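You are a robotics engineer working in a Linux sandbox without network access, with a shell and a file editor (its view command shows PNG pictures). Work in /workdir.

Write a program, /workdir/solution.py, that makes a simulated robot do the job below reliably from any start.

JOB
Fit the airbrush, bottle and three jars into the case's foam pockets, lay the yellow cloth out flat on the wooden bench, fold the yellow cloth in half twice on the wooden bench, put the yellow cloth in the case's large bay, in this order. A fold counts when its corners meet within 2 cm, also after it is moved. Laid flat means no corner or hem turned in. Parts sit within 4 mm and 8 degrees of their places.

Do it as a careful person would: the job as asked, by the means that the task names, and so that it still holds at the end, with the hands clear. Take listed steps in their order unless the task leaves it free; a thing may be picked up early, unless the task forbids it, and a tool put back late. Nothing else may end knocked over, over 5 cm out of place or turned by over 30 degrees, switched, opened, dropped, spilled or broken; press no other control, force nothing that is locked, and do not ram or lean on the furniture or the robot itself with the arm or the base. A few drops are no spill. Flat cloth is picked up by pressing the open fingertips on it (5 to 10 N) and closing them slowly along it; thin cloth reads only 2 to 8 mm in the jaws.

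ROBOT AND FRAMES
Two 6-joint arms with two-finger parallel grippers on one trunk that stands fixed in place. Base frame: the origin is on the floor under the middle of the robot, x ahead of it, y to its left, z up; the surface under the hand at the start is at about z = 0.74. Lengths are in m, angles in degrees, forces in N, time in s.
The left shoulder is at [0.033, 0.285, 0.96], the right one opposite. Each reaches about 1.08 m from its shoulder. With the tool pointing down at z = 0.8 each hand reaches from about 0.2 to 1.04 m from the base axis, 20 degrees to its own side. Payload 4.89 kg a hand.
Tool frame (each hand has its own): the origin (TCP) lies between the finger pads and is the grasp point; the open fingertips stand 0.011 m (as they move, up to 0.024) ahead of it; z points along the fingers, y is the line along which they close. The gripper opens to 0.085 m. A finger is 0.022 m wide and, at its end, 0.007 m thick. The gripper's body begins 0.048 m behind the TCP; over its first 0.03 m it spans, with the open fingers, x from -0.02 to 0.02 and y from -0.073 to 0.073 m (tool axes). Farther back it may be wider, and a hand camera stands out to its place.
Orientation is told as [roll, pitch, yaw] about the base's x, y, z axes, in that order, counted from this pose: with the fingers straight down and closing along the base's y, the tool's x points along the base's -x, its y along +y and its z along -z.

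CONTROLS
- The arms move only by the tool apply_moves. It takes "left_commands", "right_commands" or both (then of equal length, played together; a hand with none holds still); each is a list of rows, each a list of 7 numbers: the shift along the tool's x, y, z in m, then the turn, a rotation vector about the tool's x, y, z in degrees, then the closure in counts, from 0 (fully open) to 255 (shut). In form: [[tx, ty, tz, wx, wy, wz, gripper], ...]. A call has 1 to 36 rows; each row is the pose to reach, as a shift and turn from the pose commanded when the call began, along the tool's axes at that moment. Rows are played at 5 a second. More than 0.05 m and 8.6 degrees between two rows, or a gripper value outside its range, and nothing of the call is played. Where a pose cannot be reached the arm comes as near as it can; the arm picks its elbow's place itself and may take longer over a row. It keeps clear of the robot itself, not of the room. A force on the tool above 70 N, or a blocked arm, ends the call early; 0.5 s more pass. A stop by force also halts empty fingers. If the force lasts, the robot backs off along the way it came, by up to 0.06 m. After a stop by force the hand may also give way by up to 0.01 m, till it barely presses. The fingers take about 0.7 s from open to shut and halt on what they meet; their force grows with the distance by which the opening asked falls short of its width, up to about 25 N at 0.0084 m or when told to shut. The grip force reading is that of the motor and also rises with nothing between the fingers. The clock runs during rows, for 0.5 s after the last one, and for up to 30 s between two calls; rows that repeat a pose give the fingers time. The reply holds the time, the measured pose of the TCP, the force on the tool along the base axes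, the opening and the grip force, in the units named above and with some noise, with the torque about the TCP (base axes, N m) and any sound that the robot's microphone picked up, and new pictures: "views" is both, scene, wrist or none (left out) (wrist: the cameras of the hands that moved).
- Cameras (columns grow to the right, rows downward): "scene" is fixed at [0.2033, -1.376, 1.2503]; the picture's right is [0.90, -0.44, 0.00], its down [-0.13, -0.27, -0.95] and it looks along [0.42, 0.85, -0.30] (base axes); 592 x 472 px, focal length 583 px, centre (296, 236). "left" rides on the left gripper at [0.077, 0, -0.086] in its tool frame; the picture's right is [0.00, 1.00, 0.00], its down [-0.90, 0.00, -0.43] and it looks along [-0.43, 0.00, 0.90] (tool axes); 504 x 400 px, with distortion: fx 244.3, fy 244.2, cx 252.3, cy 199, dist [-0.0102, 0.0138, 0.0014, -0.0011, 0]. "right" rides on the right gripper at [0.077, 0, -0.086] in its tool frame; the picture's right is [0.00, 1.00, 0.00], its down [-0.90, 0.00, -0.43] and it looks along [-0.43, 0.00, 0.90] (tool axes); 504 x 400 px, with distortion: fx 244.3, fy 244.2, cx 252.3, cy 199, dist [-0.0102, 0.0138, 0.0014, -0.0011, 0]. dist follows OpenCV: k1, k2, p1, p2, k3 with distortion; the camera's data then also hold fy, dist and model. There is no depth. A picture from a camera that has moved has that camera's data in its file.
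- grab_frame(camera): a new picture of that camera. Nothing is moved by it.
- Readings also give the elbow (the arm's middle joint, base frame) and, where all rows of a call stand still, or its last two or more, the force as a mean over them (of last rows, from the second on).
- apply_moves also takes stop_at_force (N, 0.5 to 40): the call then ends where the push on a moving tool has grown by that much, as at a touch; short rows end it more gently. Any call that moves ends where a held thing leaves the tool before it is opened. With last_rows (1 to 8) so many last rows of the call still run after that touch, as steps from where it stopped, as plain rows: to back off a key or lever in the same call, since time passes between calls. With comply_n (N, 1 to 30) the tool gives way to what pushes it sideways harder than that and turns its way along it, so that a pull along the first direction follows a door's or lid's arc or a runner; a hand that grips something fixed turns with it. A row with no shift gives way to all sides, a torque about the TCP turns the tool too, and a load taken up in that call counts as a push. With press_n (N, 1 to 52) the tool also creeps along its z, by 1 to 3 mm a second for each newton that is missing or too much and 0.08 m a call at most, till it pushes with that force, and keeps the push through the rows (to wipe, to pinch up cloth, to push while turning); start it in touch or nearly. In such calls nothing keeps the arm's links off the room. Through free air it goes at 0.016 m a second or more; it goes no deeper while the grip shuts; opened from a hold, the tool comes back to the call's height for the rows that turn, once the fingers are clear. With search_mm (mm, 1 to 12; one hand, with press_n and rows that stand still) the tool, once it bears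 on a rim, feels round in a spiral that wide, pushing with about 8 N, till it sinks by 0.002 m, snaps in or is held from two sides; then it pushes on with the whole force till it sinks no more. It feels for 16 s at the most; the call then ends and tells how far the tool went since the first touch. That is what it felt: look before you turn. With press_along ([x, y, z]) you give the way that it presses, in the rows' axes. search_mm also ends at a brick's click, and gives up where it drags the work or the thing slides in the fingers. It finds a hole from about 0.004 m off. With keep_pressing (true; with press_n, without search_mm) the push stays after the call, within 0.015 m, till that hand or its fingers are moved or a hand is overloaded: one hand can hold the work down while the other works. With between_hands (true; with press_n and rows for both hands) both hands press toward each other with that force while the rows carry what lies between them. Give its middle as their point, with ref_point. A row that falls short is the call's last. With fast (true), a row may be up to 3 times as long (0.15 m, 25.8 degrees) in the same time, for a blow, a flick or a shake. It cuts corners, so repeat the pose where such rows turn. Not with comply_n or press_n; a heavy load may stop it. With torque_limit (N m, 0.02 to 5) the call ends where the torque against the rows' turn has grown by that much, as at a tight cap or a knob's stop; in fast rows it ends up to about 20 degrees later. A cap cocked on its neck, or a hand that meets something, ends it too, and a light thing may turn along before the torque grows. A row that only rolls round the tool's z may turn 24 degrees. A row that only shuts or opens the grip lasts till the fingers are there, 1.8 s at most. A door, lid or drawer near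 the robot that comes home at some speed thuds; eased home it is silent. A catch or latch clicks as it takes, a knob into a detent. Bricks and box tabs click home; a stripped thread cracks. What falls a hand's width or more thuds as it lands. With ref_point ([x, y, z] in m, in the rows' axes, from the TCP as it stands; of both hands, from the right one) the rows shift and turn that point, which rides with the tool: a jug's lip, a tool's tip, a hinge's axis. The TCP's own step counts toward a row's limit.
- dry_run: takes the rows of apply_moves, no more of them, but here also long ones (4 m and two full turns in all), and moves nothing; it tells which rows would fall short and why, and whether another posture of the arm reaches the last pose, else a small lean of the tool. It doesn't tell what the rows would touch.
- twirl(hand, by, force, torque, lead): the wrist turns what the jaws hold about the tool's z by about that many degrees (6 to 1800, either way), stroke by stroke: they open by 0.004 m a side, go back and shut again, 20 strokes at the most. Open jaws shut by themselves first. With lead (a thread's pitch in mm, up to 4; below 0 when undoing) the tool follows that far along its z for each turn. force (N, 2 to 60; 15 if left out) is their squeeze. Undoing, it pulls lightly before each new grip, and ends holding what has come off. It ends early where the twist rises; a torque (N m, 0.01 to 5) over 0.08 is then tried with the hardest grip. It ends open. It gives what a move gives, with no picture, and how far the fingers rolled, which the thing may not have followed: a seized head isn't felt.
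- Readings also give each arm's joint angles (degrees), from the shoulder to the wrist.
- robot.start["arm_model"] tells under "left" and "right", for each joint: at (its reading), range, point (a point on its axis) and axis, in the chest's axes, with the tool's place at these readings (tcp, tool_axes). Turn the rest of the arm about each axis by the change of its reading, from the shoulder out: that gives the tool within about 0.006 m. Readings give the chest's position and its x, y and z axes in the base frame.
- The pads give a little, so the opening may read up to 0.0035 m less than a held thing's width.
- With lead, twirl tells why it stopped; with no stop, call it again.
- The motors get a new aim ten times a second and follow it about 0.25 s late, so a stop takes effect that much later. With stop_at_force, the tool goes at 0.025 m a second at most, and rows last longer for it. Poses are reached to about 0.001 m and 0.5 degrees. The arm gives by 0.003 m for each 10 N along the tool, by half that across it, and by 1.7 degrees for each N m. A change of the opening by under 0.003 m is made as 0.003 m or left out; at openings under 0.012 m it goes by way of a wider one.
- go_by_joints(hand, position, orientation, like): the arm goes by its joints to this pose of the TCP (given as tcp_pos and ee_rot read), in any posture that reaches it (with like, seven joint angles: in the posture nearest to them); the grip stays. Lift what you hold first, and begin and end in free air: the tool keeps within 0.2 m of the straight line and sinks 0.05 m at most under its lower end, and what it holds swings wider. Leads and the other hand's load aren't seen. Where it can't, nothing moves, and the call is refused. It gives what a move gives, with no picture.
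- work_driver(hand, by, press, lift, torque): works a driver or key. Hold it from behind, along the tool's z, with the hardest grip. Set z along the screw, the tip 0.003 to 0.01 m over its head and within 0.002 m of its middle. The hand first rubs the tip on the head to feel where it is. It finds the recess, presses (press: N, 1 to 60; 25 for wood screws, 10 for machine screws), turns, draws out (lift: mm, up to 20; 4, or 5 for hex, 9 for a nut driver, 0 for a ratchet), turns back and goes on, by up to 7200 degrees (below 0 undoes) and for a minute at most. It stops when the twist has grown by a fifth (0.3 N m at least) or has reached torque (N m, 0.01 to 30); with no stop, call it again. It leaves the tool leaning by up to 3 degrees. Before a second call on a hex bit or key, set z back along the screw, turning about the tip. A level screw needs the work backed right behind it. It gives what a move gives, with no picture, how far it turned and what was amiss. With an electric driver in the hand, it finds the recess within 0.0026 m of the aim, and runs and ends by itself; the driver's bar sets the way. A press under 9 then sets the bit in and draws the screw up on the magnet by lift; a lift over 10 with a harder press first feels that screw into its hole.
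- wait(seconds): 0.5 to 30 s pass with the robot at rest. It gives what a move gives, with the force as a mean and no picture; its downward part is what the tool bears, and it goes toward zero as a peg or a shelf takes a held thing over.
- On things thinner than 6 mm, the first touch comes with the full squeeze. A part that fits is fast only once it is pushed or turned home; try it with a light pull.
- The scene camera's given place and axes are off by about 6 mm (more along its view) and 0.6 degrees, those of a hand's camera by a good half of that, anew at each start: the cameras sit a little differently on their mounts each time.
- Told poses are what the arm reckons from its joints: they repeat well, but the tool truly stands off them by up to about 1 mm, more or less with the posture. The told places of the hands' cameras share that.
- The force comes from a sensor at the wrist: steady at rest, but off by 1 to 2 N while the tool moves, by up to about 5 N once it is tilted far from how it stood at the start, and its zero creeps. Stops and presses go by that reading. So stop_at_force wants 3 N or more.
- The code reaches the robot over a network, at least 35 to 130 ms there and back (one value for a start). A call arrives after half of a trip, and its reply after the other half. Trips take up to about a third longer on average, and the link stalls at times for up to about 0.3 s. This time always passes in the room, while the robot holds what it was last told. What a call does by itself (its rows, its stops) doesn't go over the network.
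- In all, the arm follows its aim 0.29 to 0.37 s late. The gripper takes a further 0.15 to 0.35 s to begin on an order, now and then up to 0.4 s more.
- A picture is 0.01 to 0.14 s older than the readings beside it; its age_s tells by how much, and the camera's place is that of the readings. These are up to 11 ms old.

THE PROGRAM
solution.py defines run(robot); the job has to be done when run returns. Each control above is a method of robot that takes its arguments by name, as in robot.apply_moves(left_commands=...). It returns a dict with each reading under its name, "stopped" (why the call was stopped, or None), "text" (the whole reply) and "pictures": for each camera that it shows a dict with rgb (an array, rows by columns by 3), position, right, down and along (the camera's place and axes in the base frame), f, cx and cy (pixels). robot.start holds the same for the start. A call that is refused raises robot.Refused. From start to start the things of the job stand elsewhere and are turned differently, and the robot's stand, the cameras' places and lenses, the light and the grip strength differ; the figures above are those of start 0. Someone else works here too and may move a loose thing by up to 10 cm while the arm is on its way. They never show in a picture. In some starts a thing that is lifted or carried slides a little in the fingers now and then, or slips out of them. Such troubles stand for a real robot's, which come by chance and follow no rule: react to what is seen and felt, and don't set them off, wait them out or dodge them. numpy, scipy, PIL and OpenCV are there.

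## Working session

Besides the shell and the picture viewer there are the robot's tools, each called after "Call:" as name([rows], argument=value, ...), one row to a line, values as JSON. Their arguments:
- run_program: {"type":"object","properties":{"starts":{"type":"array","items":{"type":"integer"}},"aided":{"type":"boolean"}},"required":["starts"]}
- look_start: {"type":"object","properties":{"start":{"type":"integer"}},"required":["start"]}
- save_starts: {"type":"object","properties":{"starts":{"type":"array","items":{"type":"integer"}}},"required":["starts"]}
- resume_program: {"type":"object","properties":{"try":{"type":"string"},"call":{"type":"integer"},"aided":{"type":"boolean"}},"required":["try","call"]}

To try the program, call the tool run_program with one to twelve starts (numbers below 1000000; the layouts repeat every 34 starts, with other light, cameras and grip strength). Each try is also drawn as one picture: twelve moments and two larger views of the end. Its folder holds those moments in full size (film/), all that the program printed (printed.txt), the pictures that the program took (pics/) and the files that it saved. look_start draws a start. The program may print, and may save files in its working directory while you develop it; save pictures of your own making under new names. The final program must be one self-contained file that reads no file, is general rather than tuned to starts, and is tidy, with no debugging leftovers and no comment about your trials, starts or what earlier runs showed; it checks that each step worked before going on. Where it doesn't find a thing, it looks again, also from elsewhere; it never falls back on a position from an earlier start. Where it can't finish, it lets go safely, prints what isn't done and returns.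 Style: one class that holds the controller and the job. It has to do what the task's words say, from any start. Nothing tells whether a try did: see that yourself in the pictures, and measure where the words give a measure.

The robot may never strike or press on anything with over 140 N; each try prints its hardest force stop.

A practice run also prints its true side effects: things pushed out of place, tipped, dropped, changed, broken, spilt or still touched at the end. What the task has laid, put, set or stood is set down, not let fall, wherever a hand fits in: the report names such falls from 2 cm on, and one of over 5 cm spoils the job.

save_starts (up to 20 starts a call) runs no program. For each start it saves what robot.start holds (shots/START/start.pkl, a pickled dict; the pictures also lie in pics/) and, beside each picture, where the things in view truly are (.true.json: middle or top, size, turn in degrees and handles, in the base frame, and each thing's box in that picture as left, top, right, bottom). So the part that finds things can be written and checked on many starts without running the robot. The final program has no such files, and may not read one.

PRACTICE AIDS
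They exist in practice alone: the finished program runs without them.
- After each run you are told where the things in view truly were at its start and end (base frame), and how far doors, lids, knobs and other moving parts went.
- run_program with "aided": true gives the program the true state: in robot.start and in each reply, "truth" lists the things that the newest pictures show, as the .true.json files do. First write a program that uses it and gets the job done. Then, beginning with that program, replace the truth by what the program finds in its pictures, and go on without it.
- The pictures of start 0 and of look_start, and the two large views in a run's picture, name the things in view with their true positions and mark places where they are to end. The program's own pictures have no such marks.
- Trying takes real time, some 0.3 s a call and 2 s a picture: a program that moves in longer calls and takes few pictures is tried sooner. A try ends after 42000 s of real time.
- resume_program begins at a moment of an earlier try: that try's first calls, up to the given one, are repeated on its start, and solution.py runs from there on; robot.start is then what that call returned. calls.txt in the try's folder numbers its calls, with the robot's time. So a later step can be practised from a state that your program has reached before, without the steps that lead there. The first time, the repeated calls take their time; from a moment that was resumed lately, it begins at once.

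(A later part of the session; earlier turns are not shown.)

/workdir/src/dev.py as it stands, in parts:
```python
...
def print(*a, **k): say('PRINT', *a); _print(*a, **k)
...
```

```bash
cd /workdir && cat src/09_shape.py src/40_look.py src/dev.py exp/c8.py
```

```text
def yellowness(view):
    """How much of each pixel the yellow cloth fills, from 0 to 1."""
    mask, pale = yellow(view) & view.seen, 1 - np.exp(view.blue)
    if mask.sum() < 100:
        return np.zeros(mask.shape)
    return np.maximum(np.clip(pale / np.median(pale[mask]), 0, 1) * grown(mask, 2), ~grown(~mask, 2))


def cloth_shape(views, z, around, reach=0.33):
    """The cloth's outline on a level, near a place; None where the views don't show it.

    The rim's points are in order; those that border on what is hidden aren't sure."""
    grid = np.stack(np.mgrid[-reach:reach:SHAPE_STEP, -reach:reach:SHAPE_STEP, 0:1], axis=-1)[:, :, 0] + at_height(around, 0)
    level = from_above(views, yellowness, z, grid)
    found = patches(np.nan_to_num(level) > 0.5, 0.001 / SHAPE_STEP ** 2)
    if not found:
        return None
    mask = ndimage.binary_fill_holes(found[0])
    column, row = max(cv2.findContours(mask.astype(np.uint8), cv2.RETR_EXTERNAL, cv2.CHAIN_APPROX_NONE)[0], key=len)[:, 0].T
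    hidden = grown(np.pad(np.isnan(level), 1, constant_values=True), 3)[1:-1, 1:-1]
    rim = ndimage.gaussian_filter1d(grid[row, column], 0.8, axis=0, mode="wrap")
    return Record(rim=rim, sure=~hidden[row, column], inner=grid[mask], middle=grid[mask].mean(axis=0), area=mask.sum() * SHAPE_STEP ** 2,
                  shade=lambda points: np.log(from_above(views, lambda view: view.light, z, points)))


def tips(shape):
    """The outline's pointed places: each with its direction, its angle, and how straight its two sides are."""
    rim, count = shape.rim, len(shape.rim)
    near, far = (int(length / SHAPE_STEP / 1.1) for length in (0.008, 0.04))
    before, after = np.roll(rim, far, axis=0) - rim, np.roll(rim, -far, axis=0) - rim
    bulge = np.cross(before, after)[:, 2] * np.sign(np.cross(rim - shape.middle, before)[:, 2].sum())
    angle = np.degrees(np.arctan2(bulge, (before * after).sum(axis=1))) % 360 + 1e-6 * np.arange(count)
    found = []
    for k in np.flatnonzero((angle < 135) & (angle == ndimage.minimum_filter1d(angle, 2 * far + 1, mode="wrap")) & shape.sure):
        sides = [rim[(k + way * np.arange(near, far + near)) % count] for way in (-1, 1)]
        ways = [unit(side[-4:].mean(axis=0) - side[:4].mean(axis=0)) for side in sides]
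        crooked = max(np.abs(np.cross(side - side.mean(axis=0), way)[:, 2]).max() for side, way in zip(sides, ways))
        crossing = meet([side.mean(axis=0) for side in sides], ways)[0]
        blunt = float(np.linalg.norm(rim - crossing, axis=1).min())
        found.append(Record(p=crossing if blunt < 0.008 else rim[k], out=-unit(ways[0] + ways[1]), angle=degrees_between(*ways),
                            flaw=blunt + 2 * crooked))
    return found


def bounds(shape):
    """The rectangle that the outline follows best: its middle, axes and size, and how far the outline strays from it."""
    points = shape.rim[shape.sure]
    middle, size, yaw = cv2.minAreaRect((1000 * shape.rim[:, :2]).astype(np.float32))
    box = lambda x: box_at(x[:2], x[2], x[3:], 0)
    x = optimize.least_squares(lambda x: outside(box(x), points), [*np.divide(middle, 1000), yaw, *np.divide(size, 1000)],
                               loss="soft_l1", f_scale=0.001, x_scale=[1, 1, 300, 1, 1]).x
    axes, strays = turn(UP, x[2]), outside(box(x), points)
    corners = at_height(x, 0) + np.array([(1, 1, 0), (-1, 1, 0), (-1, -1, 0), (1, -1, 0)]) * [x[3], x[4], 0] / 2 @ axes.T
    return Record(middle=at_height(x, 0), axes=axes, size=x[3:] + SHAPE_STEP, corners=corners, excess=float(strays.max()), lack=float(-strays.min()),
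                  blunt=np.linalg.norm(points - corners[:, None], axis=2).min(axis=1))


def nearest_side(box, way):
    """The direction from a rectangle's middle to the side that lies most that way, and how far off that side is."""
    k = int(np.argmax(np.abs(way @ box.axes[:, :2])))
    return box.axes[:, k] * np.sign(way @ box.axes[:, k]), box.size[k] / 2


def hanging_tip(views, rise):
    """The lowest corner of hanging cloth, from views all round in axes whose z points down; None where they don't show it.

    Gives its length, the place to take it so far above its tip, and the level direction in which it lies there."""
    masks = [(patches(yellow(view) & view.seen, 1500) or [None])[0] for view in views]
    if any(mask is None for mask in masks):
        return None
    sights = [rays(view, np.argwhere(mask)[:, ::-1]) for view, mask in zip(views, masks)]
    origins = np.array([view.origin for view in views])
    lowest = np.array([unit(d[d[:, 2] > d[:, 2].max() - 0.005].mean(axis=0)) for d in sights])
    misses = lambda p: np.linalg.norm(np.cross(p - origins, lowest), axis=1)
    groups = [list(group) for size in (2, 3, 4) for group in itertools.combinations(range(len(views)), size)]
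    tip = min((meet(origins[group], lowest[group])[0] for group in groups), key=lambda p: np.minimum(misses(p), 0.009).sum() + 0.1 * misses(p).sum())
    across, middles, widths = [], [], []
    for origin, d in zip(origins, sights):
        ahead = unit((tip - origin) * [1, 1, 0])
        points = origin + d * ((tip - origin) @ ahead / (d @ ahead))[:, None] - tip
        across.append(np.cross(UP, ahead))
        band = np.append(points[(np.abs(points[:, 2] + rise) < 0.002) & (np.abs(points @ across[-1]) < 0.06)] @ across[-1], 0)
        middles.append((band.max() + band.min()) / 2)
        widths.append(np.ptp(band))
    x, y, _ = np.transpose(across)
    _, even, odd = np.linalg.lstsq(np.c_[np.ones(len(x)), x * x - y * y, 2 * x * y], np.square(widths), rcond=None)[0]
    return Record(length=tip[2], grip=tip + np.linalg.lstsq(across, middles, rcond=None)[0] - rise * UP,
                  along=toward(heading([even, odd]) / 2), miss=float(np.sort(misses(tip))[-2]))


def roughness(tip):
    return tip.flaw + 2e-4 * abs(tip.angle - 90)


def sides(shape):
    """The outline's sides from corner to corner, each with how far it is from being one whole, flat hem."""
    found = []
    for a, b in itertools.combinations(tips(shape), 2):
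        length, line = norm(a.p - b.p), unit(b.p - a.p)
        if 0.25 < length < 0.36 and 55 < degrees_between(a.out, b.out) < 125:
            inward = np.cross(UP, line) * np.sign(np.cross(UP, line) @ (shape.middle - a.p))
            along, inside = ((shape.rim - a.p) @ np.transpose([line, inward])).T
            bow = np.abs(inside[(np.abs(along - length / 2) < length / 2 - 0.03) & (inside < 0.07)]).max(initial=0)
            band = a.p + np.moveaxis(np.mgrid[0.008:length - 0.008:0.003, 0.006:0.045:0.003], 0, -1) @ [line, inward]
            steps = np.abs(np.diff(ndimage.gaussian_filter(shape.shade(band), [2, 0.6]), axis=1))
            ruffle = np.nan_to_num(steps, nan=0.02).max(axis=1).mean()
            fault = (max(abs(length - 0.334) - 0.004, 0) + 0.3 * max(ruffle - 0.017, 0) + 0.3 * max(bow - 0.004, 0)
                     + sum(max(tip.flaw - 0.006, 0) + 4e-4 * max(abs(tip.angle - 90) - 4, 0) for tip in (a, b)))
            found.append(Record(ends=(a, b), middle=(a.p + b.p) / 2, inward=inward, length=length, fault=fault))
    return found


def halfway(shape, point, way):
    """The point midway between the two hems that a line through a point crosses."""
    near = shape.rim[np.abs((shape.rim - point) @ np.cross(UP, way)) < 0.012]
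    offsets = (near - point) @ way
    return point + way * (np.median(offsets[offsets > 0]) + np.median(offsets[offsets < 0])) / 2


def neat(shape, folds, slack):
    """Whether the outline is that of the cloth lying flat, or folded so many times; slack widens what is let pass."""
    box = bounds(shape)
    off = np.sort(box.size) / (CLOTH_SIDE * np.array([(1, 1), (0.5, 1), (0.5, 0.5)][folds]) + 0.004) - 1
    if folds:
        return bool(off.max() < 0.042 * slack and off.min() > -0.052 * slack and max(box.excess, box.lack) < 0.014 * slack)
    return bool(np.abs(off).max() < 0.035 * slack and max(box.excess, box.lack) < 0.008 * slack and box.blunt.max() < 0.011 * slack)


def rim_of(corners):
    """Points round a level polygon, and a few within it."""
    corners = np.c_[corners, np.zeros(len(corners))]
    return np.vstack([corners, (corners + corners.mean(axis=0)) / 2, along_lines(np.stack([corners, np.roll(corners, -1, axis=0)], axis=1), 0.03)[0]])


def oblong(behind, length, width):
    return rim_of([(-behind, width / 2), (-behind, -width / 2), (length - behind, -width / 2), (length - behind, width / 2)])


def squared(pose, line):
    """A pose turned about the vertical, the shorter way, till its jaws close square to a line."""
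    return pose[0], turn(UP, wrap(2 * (heading(line) - heading(pose[1][:, 0]))) / 2) @ pose[1]


def moved(stands, shift):
    return {hand: (p + shift, R) for hand, (p, R) in stands.items()}


def leaving(pose, top):
    """The waypoints by which a hand rises from the bench, coming upright once its fingers are clear."""
    return [lifted(pose, 0.02), (at_height(pose[0], top + CLEAR_HEIGHT), upright(pose[1]))]


def on_edge(edge, R, out, lean, opening=0.0):
    """The pose of a hand that is leaned toward out, with the end of its other side's pad at edge."""
    axes = turn(np.cross(UP, out), lean) @ R
    return edge - axes @ [0, -np.sign(R[:, 1] @ out) * opening / 2, finger_reach(opening)], axes


    # ------------------------------------------------------------------ looking

    def look(self, camera):
        """A new view, with the camera's place corrected and the robot marked as hiding what is behind it."""
        self.rest()
        view = remounted(as_view(self.robot.grab_frame(camera=camera)["pictures"][camera]), self.mount[camera])
        round_one = np.vstack([RING[::3], 0.7 * (RING[::3] + UP), 0.7 * (RING[::3] - UP), UP, -UP])
        for hand in HANDS:
            p, R = self.pose(hand)
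            hide(view, [p + body @ R.T for body in gripper_bodies(self.opening(hand))])
            balls = self.outline(hand, p, R, margin=-2.0)
            if hand != camera and balls is not None:
                hide(view, [ball[:3] + 1.15 * ball[3] * round_one for ball in balls[:-3]])
        return add_colours(view, self.wood[camera]) if camera in self.wood else view

    def sweep(self, stops, height):
        """Views from both hands' cameras; each stop gives how far ahead they stand and how far to the side each does."""
        self.rise(HANDS)
        views = []
        for x, *sides in stops:
            self.travel({hand: (np.array([x, min(y, self.bench.left - 0.16), self.top + height]), tool()) for hand, y in zip(HANDS, sides)},
                        brisk=True, opening=FULL_OPENING)
            views += [self.look(hand) for hand in HANDS]
        return views

    def calibrate(self):
        """Finds how the hands' cameras sit on their mounts, and how they show the wood."""
        told = [in_tool_axes(as_view(self.robot.start["pictures"][hand]), self.pose(hand)) for hand in HANDS]
        views = self.sweep(SURVEY_STOPS[:0:-1], SURVEY_HEIGHT)
        for k, hand in enumerate(HANDS):
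            self.mount[hand] = mount_error([told[k]] + [Record(**{**vars(told[k]), "rgb": view.rgb}) for view in views[k::2]])[0]
            self.wood[hand] = wood_colour(views[k::2], self.top)
        self.wood["scene"] = wood_colour([self.look("scene")], self.top)

    def survey(self):
        """Maps the bench and the larger things on it; gives the views."""
        views = self.sweep(SURVEY_STOPS, SURVEY_HEIGHT)
        self.bench = find_bench(views, self.top)
        grid = self.bench.grid
        wood = np.nan_to_num(from_above(views, lambda view: tinted(view, "wood"), self.top, grid)) > 0.55
        self.bench.bare = MAP_STEP * ndimage.distance_transform_edt(np.pad(closed(wood, 1), 1))[1:-1, 1:-1]
        self.heap = find_heap(views, yellow, self.top, 0.075, grid)
        found = {"board": find_board(views, self.top, grid),
                 "shirt": find_heap(views, lambda view: tinted(view, "teal"), self.top, 0.052, grid)}
        self.boxes.update({name: box for name, box in found.items() if box})
        self.cloth_at = at_height(self.heap.middle, self.top) if self.heap else None
        guess = spot_case(views, self.top, grid)
        if guess is not None:
            self.note_case(views, guess, (6, 4, 2, 2))
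        self.homes = {**{name: box.middle for name, box in self.boxes.items()}, **self.homes}
        return views

    def note_case(self, views, guess, *tries):
        """Measures the case's place, given a guess; False where the views don't show it there."""
        (x, y, yaw), share = max((fit_case(views, self.top, guess, reaches) for reaches in tries), key=lambda fit: fit[1])
        if share > CASE_SHARE:
            self.case = np.array([x, y, self.top]), turn(UP, yaw)
            self.boxes["case"] = box_at((x, y), yaw, CASE_SIZE, self.top + CASE_SIZE[2])
        return share > CASE_SHARE

    def check_case(self, views, covering=()):
        """Measures the case anew in close views, leaving out what parts cover."""
        views = [Record(**{**vars(view), "seen": view.seen.copy()}) for view in views]
        for view in views:
            hide(view, [body for part in [*covering, *self.packed_parts()] for body in part_bodies(part)])
        return self.note_case(views, [*self.case[0][:2], heading(self.case[1][:, 0])], (3, 2, 2), (6, 3, 2), (12, 6, 3, 2))

    def over(self, point, height, aheads, unlike=()):
        """The idle hand that looks at a point best, and its poses for that, with the fingers so far beyond the point.

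        The camera is kept off the sides from which it has looked already."""
        best = None
        for lean, hand, yaw in itertools.product((0, 14, 26), self.idle(), range(-180, 180, 30)):
            frame = at_height(point, self.top), turn(np.cross(UP, [0.3, 0, 0] - at_height(point, 0)), lean)
            poses = [placed(frame, ((height - self.top + 0.001 * lean) * UP + ahead * toward(yaw), tool(yaw=yaw))) for ahead in aheads]
            gap = min(min(self.room(hand, *pose), self.apart(self.others_parked({hand: pose}))) for pose in poses)
            merit = (min(gap, 0.015) - 3e-4 * lean - 0.004 * norm(point - self.arms[hand].base)
                     - 1e-5 * degrees_between(poses[0][1][:, 0], self.pose(hand)[1][:, 0])
                     - 0.006 * sum(degrees_between(poses[0][1][:, 0], side) < 75 for side in unlike))
            if best is None or merit > best[0]:
                best = (merit, gap, hand, poses)
        if best[1] < 0:
            raise Trouble("a place is out of the cameras' reach")
        return best[2:]

    def close_up(self, point, height):
        hand, poses = self.over(point, height, (0.06, -0.04))
        self.come({hand: poses[0]}, FULL_OPENING)
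        views = [self.look(hand)]
        self.move({hand: poses[1:]}, speed=0.12)
        return views + [self.look(hand)]

    def see_cloth(self, height=0.41, looks=3):
        """The cloth's outline, from as many views as it takes to show all of it."""
        views, sides = [], []
        for _ in range(looks):
            hand, (pose,) = self.over(self.cloth_at, self.top + height, (-0.01,), sides)
            self.come({hand: pose}, FULL_OPENING)
            views.append(self.look(hand))
            sides.append(pose[1][:, 0])
            shape = cloth_shape(views, self.ground(self.cloth_at, -0.004) + 0.002, self.cloth_at)
            if shape is None or shape.sure.mean() < 0.1:
                self.cloth_at = None
                raise Trouble("the cloth isn't where it was")
            self.cloth_at = at_height(shape.middle, self.top)
            if shape.sure.all():
                break
        return shape


import pickle, time, sys, os, json
LOG = open('dev.txt', 'w', buffering=1)
PK = open('log2.pkl', 'wb')
_print = print
def say(*a): _print(*a, file=LOG)
def print(*a, **k): say('PRINT', *a); _print(*a, **k)
np.set_printoptions(precision=4, suppress=True, linewidth=200)
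mm = lambda v: np.round(1000 * np.asarray(v, float), 1)
class Tap:
    def __init__(s, robot, job): s.r, s.j, s.start, s.Refused, s.n = robot, job, robot.start, robot.Refused, 0; s.spent = {}
    def __getattr__(s, name):
        f = getattr(s.r, name)
        def g(**k):
            s.n += 1; t = time.time()
            if t - s.j.t0 > s.j.limit: raise SystemError('real time is up')
            out = f(**k); s.spent[name] = s.spent.get(name, 0) + time.time() - t
            if name == 'grab_frame': s.j.frame = out
            return out
        return g
class Dev(Job):
    def __init__(s, robot):
        s.log = []; s.t0 = time.time(); s.limit = 1800
        super().__init__(Tap(robot, s))
        s.T = robot.start.get('truth')
    def look(s, camera, tag=''):
        v = super().look(camera)
        s.T = s.frame.get('truth', s.T)
        v.index = len(s.log); tag = tag or ' '.join(sys._getframe(k).f_code.co_name for k in (1, 2, 3) if sys._getframe(k).f_code.co_name[0] != '<')
        tag = tag.replace('look ', '')
        pic = {k: x for k, x in s.frame['pictures'][camera].items() if k != 'rgb'}
        e = dict(cam=camera, tag=tag, pic=pic, truth=s.frame.get('truth'), mount=s.mount[camera], wood=s.wood.get(camera), call=s.robot.n,
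                 reading={k: x for k, x in s.reading.items() if k not in ('pictures', 'text', 'arm_model', 'truth')})
        s.log.append(tag); pickle.dump(e, PK); PK.flush()
        say('  look', v.index, camera, tag, 'call', s.robot.n)
        return v
    def play(s, poses, closures=None, **o):
        lee = s.leeway(poses)
        ok = super().play(poses, closures, **o)
        r = s.reading
        say('   [%d %.0f/%.0f]' % (s.robot.n, r['clock'], time.time() - s.t0), ' | '.join(f"{h[0]} {r[h+'_tcp_pos']} {r[h+'_ee_rot']} w={r[h+'_gripper_width']} F={r[h+'_ft_force']}" + (f" T={r[h+'_torque']}" if 'press_n' in o else '') for h in poses), sys._getframe(1).f_code.co_name, sys._getframe(2).f_code.co_name, 'lee %.3f' % lee, (r['stopped'] or '')[:70],
              *[l[:200] for l in r['text'].split('\n') if 'out of reach' in l or 'sound' in l or 'heard' in l or 'search' in l])
        return ok
    def true(s, name):
        return [o for o in (s.T or []) if o['name'] == name]
    def versus(s, part):
        T = s.true({'jar': 'mixing jar', 'bottle': 'cleaner bottle', 'airbrush': 'airbrush'}[part.kind.name]); m = middle_of(part)
        txt = f'{part.kind.name} {getattr(part,"score",0):.2f} at {m.round(3)} tilt {degrees_between(part.R[:,2],UP):.0f}'
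        if T:
            o = min(T, key=lambda o: norm(m - o['centre'])); txt += f' err {mm(m - o["centre"])} true tilt {o["tilt"]}'
        return txt
    def inspect(s, point):
        f = super().inspect(point); say('INSPECT', point.round(3), [s.versus(p) for p in f]); return f
    def search_parts(s, n):
        super().search_parts(n); say('SEARCH', n, [s.versus(p) for p in s.parts])
    def note_case(s, views, guess, *tries):
        ok = super().note_case(views, guess, *tries); T = s.true('airbrush case')
        say('CASE', ok, *([s.case[0], heading(s.case[1][:, 0])] if ok else []), *([mm(s.case[0][:2] - T[0]['centre'][:2]), round(wrap(heading(s.case[1][:, 0]) - T[0]['yaw']), 1)] if T and ok else [])); return ok
    def take(s, part, grip):
        say('TAKE', s.versus(part), grip.hand, 'slant', grip.slant, 'gap %.3f' % grip.gap); super().take(part, grip); say('TOOK', s.opening(grip.hand))
    def lower(s, hand, pose):
        d = super().lower(hand, pose); say('LOWER', mm(d), s.force(hand)); return d
    def misfit(s, index, views):
        part = super().misfit(index, views); say('SITS', index, part and s.versus(part)); return part
    def stands_empty(s, index, views):
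        e = super().stands_empty(index, views)
        if e: say('EMPTY', index)
        return e
    def corners(s):
        c = s.true('yellow cloth')
        return np.array(c[0]['own_corners']) if c and 'own_corners' in c[0] else None
    def state(s):
        """true measures: sides, diagonals, pair gaps, spread"""
        C = s.corners()
        if C is None: return None
        d = lambda i, k: norm(C[i] - C[k]); sides = np.array([d(i, (i + 1) % 4) for i in range(4)]); diag = np.array([d(0, 2), d(1, 3)])
        pairs = min(sides[[0, 2]], sides[[1, 3]], key=max)
        return Record(C=C, sides=sides, diag=diag, pairs=pairs, spread=max(*sides, *diag), open=s.true('yellow cloth')[0].get('lies_open'))
    def tell(s, tag):
        t = s.state()
        if t: say('TRUE', tag, 'open', t.open, 'sides', mm(t.sides).round(), 'diag', mm(t.diag).round(), 'z', mm(t.C[:, 2] - .74).round(), 'spread %.0f' % (1000 * t.spread), *([mm(t.C - [*t.C.mean(0)[:2], .74]).round().astype(int).tolist()] if t.spread < .08 else []))
    def near(s, hands):
        C = s.corners()
        if C is None: return ''
        out = []
        for h in hands:
            p, R = s.pose(h); k = int(np.linalg.norm(C - p, axis=1).argmin()); out.append(f'{h[0]} c{k} {mm((C[k] - p) @ R).round()} w={mm(s.opening(h))}')
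        return ' | '.join(out)
    def see_cloth(s, *a, **k):
        sh = super().see_cloth(*a, **k); b = bounds(sh)
        say('SHAPE', len(s.log) - 1, 'area %.2f sure %.2f' % (sh.area / CLOTH_SIDE ** 2, sh.sure.mean()), 'size', mm(b.size), 'ex %.1f lack %.1f' % (1000 * b.excess, 1000 * b.lack), 'blunt', mm(b.blunt),
            'tips', [(round(t.angle), round(1000 * t.flaw)) for t in tips(sh)])
        s.tell('seen'); return sh
    def find_tip(s, holder):
        t = super().find_tip(holder); C = s.corners(); p, R = s.pose(holder)
        say('TIP', holder, 'len %.3f miss %.3f' % (t.length, t.miss), 'grip', mm(t.grip).round(), 'along %.0f' % heading(t.along), *(['true', mm((C[C[:, 2].argmin()] - p) @ R).round(), s.near([holder])] if C is not None else [])); return t
    def take_tip(s, holder, tip):
        ok = super().take_tip(holder, tip); say('TOOKTIP', ok, [mm(s.opening(h)) for h in HANDS]); return ok
    def stretch(s):
        super().stretch(); say('STRETCH %.3f' % s.span())
    def pinch(s, grips, opening, force=8):
        ok = super().pinch(grips, opening, force); s.look(list(grips)[-1], 'pinched')
        say('PINCH', sys._getframe(1).f_code.co_name, ok, [(h[0], mm(g[0][:2]).round().tolist(), round(heading(g[1][:, 1]))) for h, g in grips.items()], s.near(grips) or ['w=%.1f' % mm(s.opening(h)) for h in grips]); return ok
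    def scoop(s, stands, out, layers):
        ok = super().scoop(stands, out, layers); w = ['w=%.1f' % mm(s.opening(h)) for h in stands]
        for h in stands: s.look(h, 'scooped'); s.rel('scooped', h)
        say('PINCH', 'scoop', ok, [(h[0], mm(g[0][:2]).round().tolist()) for h, g in stands.items()], 'out %.0f' % heading(out), *w); return ok
    def rel(s, tag, hand):
        C = s.corners(); p, R = s.pose(hand)
        if C is not None: say('REL', tag, hand, 'w', mm(s.opening(hand)), mm((C - p) @ R).round().tolist(), 'spread %.0f' % (1000 * s.state().spread))
    def iron(s, stands, out, layers):
        s.look(list(stands)[-1], 'released'); s.tell('released'); super().iron(stands, out, layers)
    def plan_stow(s, box, spines):
        plan = super().plan_stow(box, spines)
        say('STOW', plan and (list(plan.stands), 'way %.0f out %.0f' % (heading(plan.way), heading(plan.out)))); return plan
    def release(s, hands, out, opening=0.044):
        if sys._getframe(1).f_code.co_name in ('stow', 'fold_again'): h = list(hands)[-1]; s.look(h, 'laid'); s.rel('laid', h)
        super().release(hands, out, opening)
    def drag(s, lay):
        say('DRAG', sys._getframe(1).f_code.co_name, list(lay.hold), 'end', lay.end[:2], 'out %.0f swing %.0f lean %d gap %.3f' % (lay.out, lay.swing, lay.lean, getattr(lay, 'gap', 0)))
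        s.why = sys._getframe(1).f_code.co_name; super().drag(lay)
        if s.why != 'open_out': s.look(list(lay.hold)[0], 'dragged'); s.tell('dragged')
    def carry_to(s, goals):
        ok = super().carry_to(goals)
        if sys._getframe(1).f_code.co_name == 'drag' and s.why == 'fold_once': s.look('scene', 'hanging'); s.tell('hanging')
        return ok
    def land(s, hands, back=0.0):
        super().land(hands, back); s.look(hands[0], 'landed')
    def smooth_out(s, out):
        say('SMOOTH outer_only False'); super().smooth_out(out)
    def tug(s, shape, side):
        m = s.cloth_at; ok = super().tug(shape, side); say('TUG', ok, 'way %.0f led %.0f fault %.0f by %.0f' % (heading(-side.inward), heading(s.led), 1000 * side.fault, 1000 * norm(s.cloth_at - m))); return ok
    def spread(s, corners, shape, depth):
        say('SIDES', [(round(heading(-x.inward)), round(1000 * x.fault)) for x in s.best_sides(shape)], 'try', round(heading(corners['left'].p + corners['right'].p - 2 * shape.middle)))
        return super().spread(corners, shape, depth)
    def push(s, name, away):
        m = s.boxes[name].middle; super().push(name, away); say('PUSH', name, mm(s.boxes[name].middle - m))
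    def cloth(s, cam='scene', tag=''):
        s.look(cam, tag); c = s.true('yellow cloth')[0]
        say('CLOTH', tag, {k: c[k] for k in c if k not in ('name', 'box', 'corners')})
        return np.array(c['own_corners'])
    def save(s):
        say('TIME', round(time.time() - s.t0), {k: round(v) for k, v in s.robot.spent.items()}, 'cpu', round(time.process_time()), 'pictures', len(s.log))
        import resource; say('MEM', resource.getrusage(0).ru_maxrss // 1000)


def run(robot):
    j = Dev(robot)
    try:
        experiment(j)
    except Exception as e:
        import traceback; say(traceback.format_exc()); print('ERR', repr(e)[:120])
    finally:
        j.save()

import traceback
_neat = neat
def neat(shape, folds, slack):
    seen, t = _neat(shape, folds, slack), JOB.state()
    good = bool(t) and [np.abs(t.sides - .33).max() < .009 and np.abs(t.diag - .4667).max() < .016, t.pairs.max() < .02, t.spread < .025][folds]
    say('NEAT', folds, round(slack, 2), 'seen', seen, 'true', good)
    return seen
def experiment(j):
    global JOB; JOB = j; j.limit = 7500
    j.calibrate()
    try: j.pack()
    except Trouble as t:
        print('pack failed', t); j.put_down()
        for k, part in enumerate(j.parts): j.boxes[f'part{k}'] = part_box(part)
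    print('packed', round(j.reading['clock']), round(time.time() - j.t0))
    for k in range(3):
        try:
            if k == 0: j.make_room()
            j.put_cloth_away(); break
        except (SystemError, Trouble): raise
        except Exception: say(traceback.format_exc()); print('bug'); j.put_down()
    t = j.state(); print('stowed', round(j.reading['clock']), round(time.time() - j.t0), t and mm(t.spread))
    try: j.check_all()
    except Trouble as t: print('check', t)
    j.put_down(); j.travel(j.others_parked({}), brisk=True)
```

```bash
cd /workdir && cut -c1-260 runs/026_start41/dev.txt; cat tools/dry3.py | head -40; cat tools/t_all.py
```

```text
PRINT flip(j); pat(j); stow(j)
  look 0 left start call 2
   [3 829/3] r [0.5076, 0.0028, 0.8168] [0.5, -44.6, 92.1] w=0.0853 F=[0.3, -0.2, 1.0] move hurry lee 0.036 
   [4 832/5] l [0.7986, 0.1178, 0.8898] [-2.4, 0.1, -87.3] w=0.044 F=[0.5, 0.7, 0.7] move hurry lee 0.180 
   [5 834/7] l [0.7986, 0.1171, 0.7877] [-2.4, 0.1, -87.8] w=0.044 F=[0.6, 1.1, 0.9] move come lee 0.078 
   [6 836/9] l [0.7985, 0.1174, 0.7691] [-2.0, -0.2, -87.8] w=0.044 F=[0.2, 1.1, 0.7] move touch_down lee 0.059 
   [7 838/15] l [0.7989, 0.1174, 0.7634] [-2.0, -0.1, -87.8] w=0.0444 F=[-0.6, 2.0, 8.4] T=[-0.18, 0.16, 0.01] press touch_down lee 0.059 
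   [8 841/34] l [0.7801, 0.1161, 0.7652] [-7.9, 0.1, -87.3] w=0.0043 F=[2.9, 0.2, 8.3] T=[-0.03, 0.05, 0.01] scoop scoop1 lee 0.051 
   [9 843/43] l [0.7786, 0.116, 0.7817] [-8.2, 0.2, -87.4] w=0.0043 F=[1.0, 0.5, 0.0] move shift lee 0.055 
PRINT w 4.3
  look 1 right scooped call 11
REL scooped left w 4.3 [[64.0, 29.0, 25.0], [74.0, 34.0, 18.0], [86.0, -286.0, 80.0], [80.0, -285.0, 82.0]] spread 326
   [12 848/71] l [0.5067, 0.1051, 0.7681] [40.2, -0.1, -87.6] w=0.0041 F=[-0.1, 1.1, -0.2] move through lee 0.018 
  look 2 right laid call 14
REL laid left w 4.1 [[71.0, 20.0, 22.0], [77.0, 27.0, 11.0], [84.0, -32.0, 2.0], [79.0, -35.0, 5.0]] spread 62
   [15 850/86] l [0.4818, 0.104, 0.769] [40.3, -0.1, -87.6] w=0.0512 F=[1.4, 0.9, 2.1] release flip lee 0.017 
   [16 853/94] l [0.4819, 0.104, 0.8891] [0.0, -0.1, -87.7] w=0.05 F=[0.3, 0.7, -0.3] move release lee 0.027 
  look 3 right released call 18
PRINT released 33 [[16, -6, 26], [-6, 3, 8], [-5, 4, 3], [-5, -2, 1]] [0.453 0.183]
   [19 856/97] l [0.4851, 0.1391, 0.8902] [0.0, 0.0, 2.4] w=0.0659 F=[1.0, 1.7, 1.0] move hurry lee 0.083 
   [20 858/98] l [0.4848, 0.1384, 0.7922] [0.0, 0.0, 2.3] w=0.0659 F=[0.5, 1.8, 0.2] move come lee 0.050 
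   [21 861/106] l [0.4579, 0.1374, 0.7646] [0.0, 0.0, 2.3] w=0.0659 F=[0.9, 0.8, 0.8] move pat lee 0.047 
   [22 863/119] l [0.4582, 0.1376, 0.7625] [-0.1, -0.1, 2.3] w=0.0664 F=[1.2, 1.3, 5.9] T=[-0.33, 0.06, 0.01] pat <module> lee 0.049 
   [23 865/125] l [0.4576, 0.1376, 0.811] [0.0, 0.0, 2.3] w=0.0659 F=[0.4, 0.8, 0.1] move shift lee 0.049 
  look 4 right patted call 25
PRINT patted 15 [[6, -4, 13], [-3, 3, 7], [-2, 4, 3], [-2, -2, 1]] [0.45  0.183]
   [26 867/128] l [0.4585, 0.1374, 0.8898] [0.0, 0.0, 2.3] w=0.0659 F=[0.8, 1.3, -0.2] | r [0.5078, 0.0028, 0.8902] [0.4, -44.6, 92.1] w=0.0853 F=[-0.1, -0.8, 0.9] move rise lee 0.043 
   [27 870/129] l [0.418, 0.4195, 1.0206] [0.2, -0.1, -44.7] w=0.0659 F=[0.5, 1.5, -0.2] | r [0.4996, -0.1005, 0.9493] [0.2, -0.2, 40.3] w=0.0853 F=[0.2, -0.5, 0.4] move hurry lee 0.083 
   [28 872/131] l [0.4202, 0.4195, 1.0202] [-0.1, 0.1, -45.2] w=0.0659 F=[0.1, 1.0, -0.6] | r [0.6354, 0.1098, 0.8895] [2.8, 0.3, 92.1] w=0.0524 F=[-0.4, 0.2, -0.2] move hurry lee 0.128 
   [29 874/132] r [0.6337, 0.1101, 0.788] [2.6, -0.1, 92.4] w=0.0524 F=[-0.7, 0.0, 0.6] move come lee 0.077 
   [30 876/137] r [0.6341, 0.11, 0.7687] [3.0, -0.4, 92.4] w=0.0524 F=[-0.7, 0.3, 1.0] move touch_down lee 0.058 
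   [31 878/146] r [0.6339, 0.1104, 0.7647] [3.4, -0.3, 92.4] w=0.0536 F=[-1.6, -0.8, 10.4] T=[-0.14, 0.3, 0.04] press touch_down lee 0.058 
   [32 881/167] r [0.6112, 0.1095, 0.7702] [6.5, -0.1, 92.5] w=0.0 F=[3.0, 0.1, 9.5] T=[-0.04, -0.04, 0.02] scoop stow lee 0.054 
   [33 883/173] r [0.6093, 0.1091, 0.7864] [6.8, -0.1, 92.5] w=0.0 F=[-0.8, -0.4, -0.5] move shift lee 0.061 
PRINT w 0.0
  look 5 right scooped call 35
PRINT scooped 15 [[6, -4, 13], [-3, 3, 7], [-2, 3, 3], [-2, -2, 1]] [0.455 0.185]
   [36 887/177] r [0.5159, 0.1061, 0.9936] [-0.2, 0.3, 92.4] w=0.0 F=[-0.3, 0.4, -0.4] move through lee 0.083 
  look 6 scene hanging call 38
PRINT hanging 15 [[6, -4, 13], [-3, 3, 7], [-2, 3, 3], [-2, -2, 1]] [0.455 0.185]
   [39 893/182] r [0.5248, -0.2467, 0.9326] [0.1, 0.0, 85.2] w=0.0 F=[-0.6, 0.4, 0.3] move through lee 0.166 
   [40 896/185] r [0.7487, -0.2663, 0.7791] [25.0, 0.0, 84.7] w=0.0 F=[-1.6, -0.4, -0.3] move through lee 0.019 
  look 7 right laid call 42
PRINT laid 15 [[6, -4, 13], [-3, 3, 7], [-2, 3, 3], [-2, -2, 1]] [0.455 0.185]
   [43 899/188] r [0.7735, -0.2681, 0.7802] [24.8, -0.1, 84.8] w=0.0496 F=[-3.6, 0.2, 3.3] release stow lee 0.021 
   [44 901/189] r [0.7742, -0.2681, 0.8889] [0.4, 0.3, 84.7] w=0.05 F=[-0.6, -0.3, -0.1] move release lee 0.044 
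   [45 903/191] l [0.4196, 0.42, 1.0201] [-0.1, 0.1, -44.7] w=0.0659 F=[0.1, 1.6, 0.9] | r [0.6788, -0.2705, 1.0201] [-0.1, -0.2, 90.2] w=0.0853 F=[0.2, 0.1, -0.4] move hurry lee 0.128 
  look 8 right see_cloth stow call 47
PRINT stowed 15 [[7, -3, 13], [-3, 3, 7], [-2, 3, 3], [-2, -2, 1]] [166.  49.] ex 1.4 lack 3.6 False [ 162.6 -287.2]
PRINT real 192
TIME 192 {'wait': 17, 'grab_frame': 6, 'apply_moves': 169} cpu 2 pictures 9
MEM 139
import os,sys; sys.path.insert(0,'/workdir/tools'); os.chdir('/tmp')
from fake import Fake
exec(open('/workdir/solution.py').read())
class F(Fake):
    def grab_frame(s,camera): return dict(pictures=s.start['pictures'],text='',stopped=None)
j=Dev(F(7)); restore(j); print=_print; print(j.bench,j.case[0],j.boxes['board'].middle,j.corners())
def look(c,tag=''): pass
j.look=look; _play=Job.play
def play(s,poses,closures=None,**o):
    lee=s.leeway(poses)
    if lee<.004: _print('lee',round(lee,3),[sys._getframe(k).f_code.co_name for k in (2,3,4)])
    return _play(s,poses,closures,**o)
Job.play=play
S,a,b=strip(j); peek(j,S-.14*a-.083*b,heading(-b)); print(j.pose('right')[0],j.reading['right_ee_rot'])
flip(j); C=j.true('yellow cloth')[0]; c=np.array(C['own_corners']); c[:]=c[c[:,0].argmin()]; C['own_corners']=c.tolist()
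try: exec(sys.argv[1])
except Trouble as t: print(t)
print(j.reading['clock'])
"""t_all.py RUNDIR [regex] : whole pictures of a resumed try, cropped round the cloth corners if C=1"""
exec(open('/workdir/tools/lib.py').read()); import re
N=int(os.environ.get('N',4)); S=float(os.environ.get('SC',.8)); ims=[]
for run in sys.argv[1].split(','):
  for i,e in enumerate(log(run if '_' in run else run+'_start41')):
    if len(sys.argv)>2 and not re.search(sys.argv[2],e['tag']): continue
    im=corners_on(e,2) if true(e,'yellow cloth') else bgr(as_view(e['pic']),2)
    if os.environ.get('C') and true(e,'yellow cloth'):
        h=int(os.environ['C']); C=np.array(true(e,'yellow cloth')[0]['own_corners']); q=2*project(as_view(e['pic']),C[C[:,0].argsort()][[0 if e['tag']!='scooped' else 3]])[0]
        x,y=int(np.clip(q[0]-h*1.26,0,im.shape[1]-2.52*h)),int(np.clip(q[1]-h,0,im.shape[0]-2*h)); im=im[y:y+2*h,x:x+int(2.52*h)]
    im=np.ascontiguousarray(cv2.resize(im,(int(504*S),int(400*S)),interpolation=cv2.INTER_AREA)); cv2.putText(im,f'{run[:3]}:{i} {e["tag"][:14]} {e["cam"][0]}',(2,12),0,.45,(0,0,255),1); ims.append(im)
ims+=[np.zeros_like(ims[0])]*(-len(ims)%N)
cv2.imwrite('/workdir/v/a.png',np.vstack([np.hstack(ims[k:k+N]) for k in range(0,len(ims),N)]))
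```

```bash
cd /workdir && grep -h "^PINCH fold_once" runs/025_start*/dev.txt | grep -o "w=[0-9.]*" | tr '\n' ' '; echo; python3 - <<'E'
import pickle,numpy as np
f=open('runs/026_start41/log2.pkl','rb')
try:
  while 1:
    e=pickle.load(f); c=[o for o in e['truth'] if o['name']=='yellow cloth']
    if c: print(e['tag'],(np.array(c[0]['own_corners'])*1000-[0,0,740]).round().astype(int).tolist())
except EOFError: pass
E
```

```text
w=2.4 w=2.4 w=2.3 w=2.3 w=2.4 w=2.4 w=2.4 w=2.4 w=2.6 w=2.6 w=2.3 w=2.3 
start [[807, 197, 1], [807, 204, 3], [475, 189, 4], [476, 184, 1]]
scooped [[801, 181, 13], [806, 191, 19], [480, 189, 4], [481, 183, 1]]
laid [[533, 177, 24], [531, 183, 37], [480, 188, 5], [480, 183, 1]]
released [[469, 177, 26], [447, 186, 8], [448, 187, 3], [448, 181, 1]]
patted [[456, 179, 13], [447, 186, 7], [448, 187, 3], [448, 181, 1]]
scooped [[461, 181, 13], [452, 188, 7], [453, 188, 3], [453, 183, 1]]
hanging [[461, 181, 13], [452, 188, 7], [453, 188, 3], [453, 183, 1]]
laid [[461, 181, 13], [452, 188, 7], [453, 188, 3], [453, 183, 1]]
see_cloth stow [[461, 181, 13], [452, 188, 7], [453, 188, 3], [453, 183, 1]]
```

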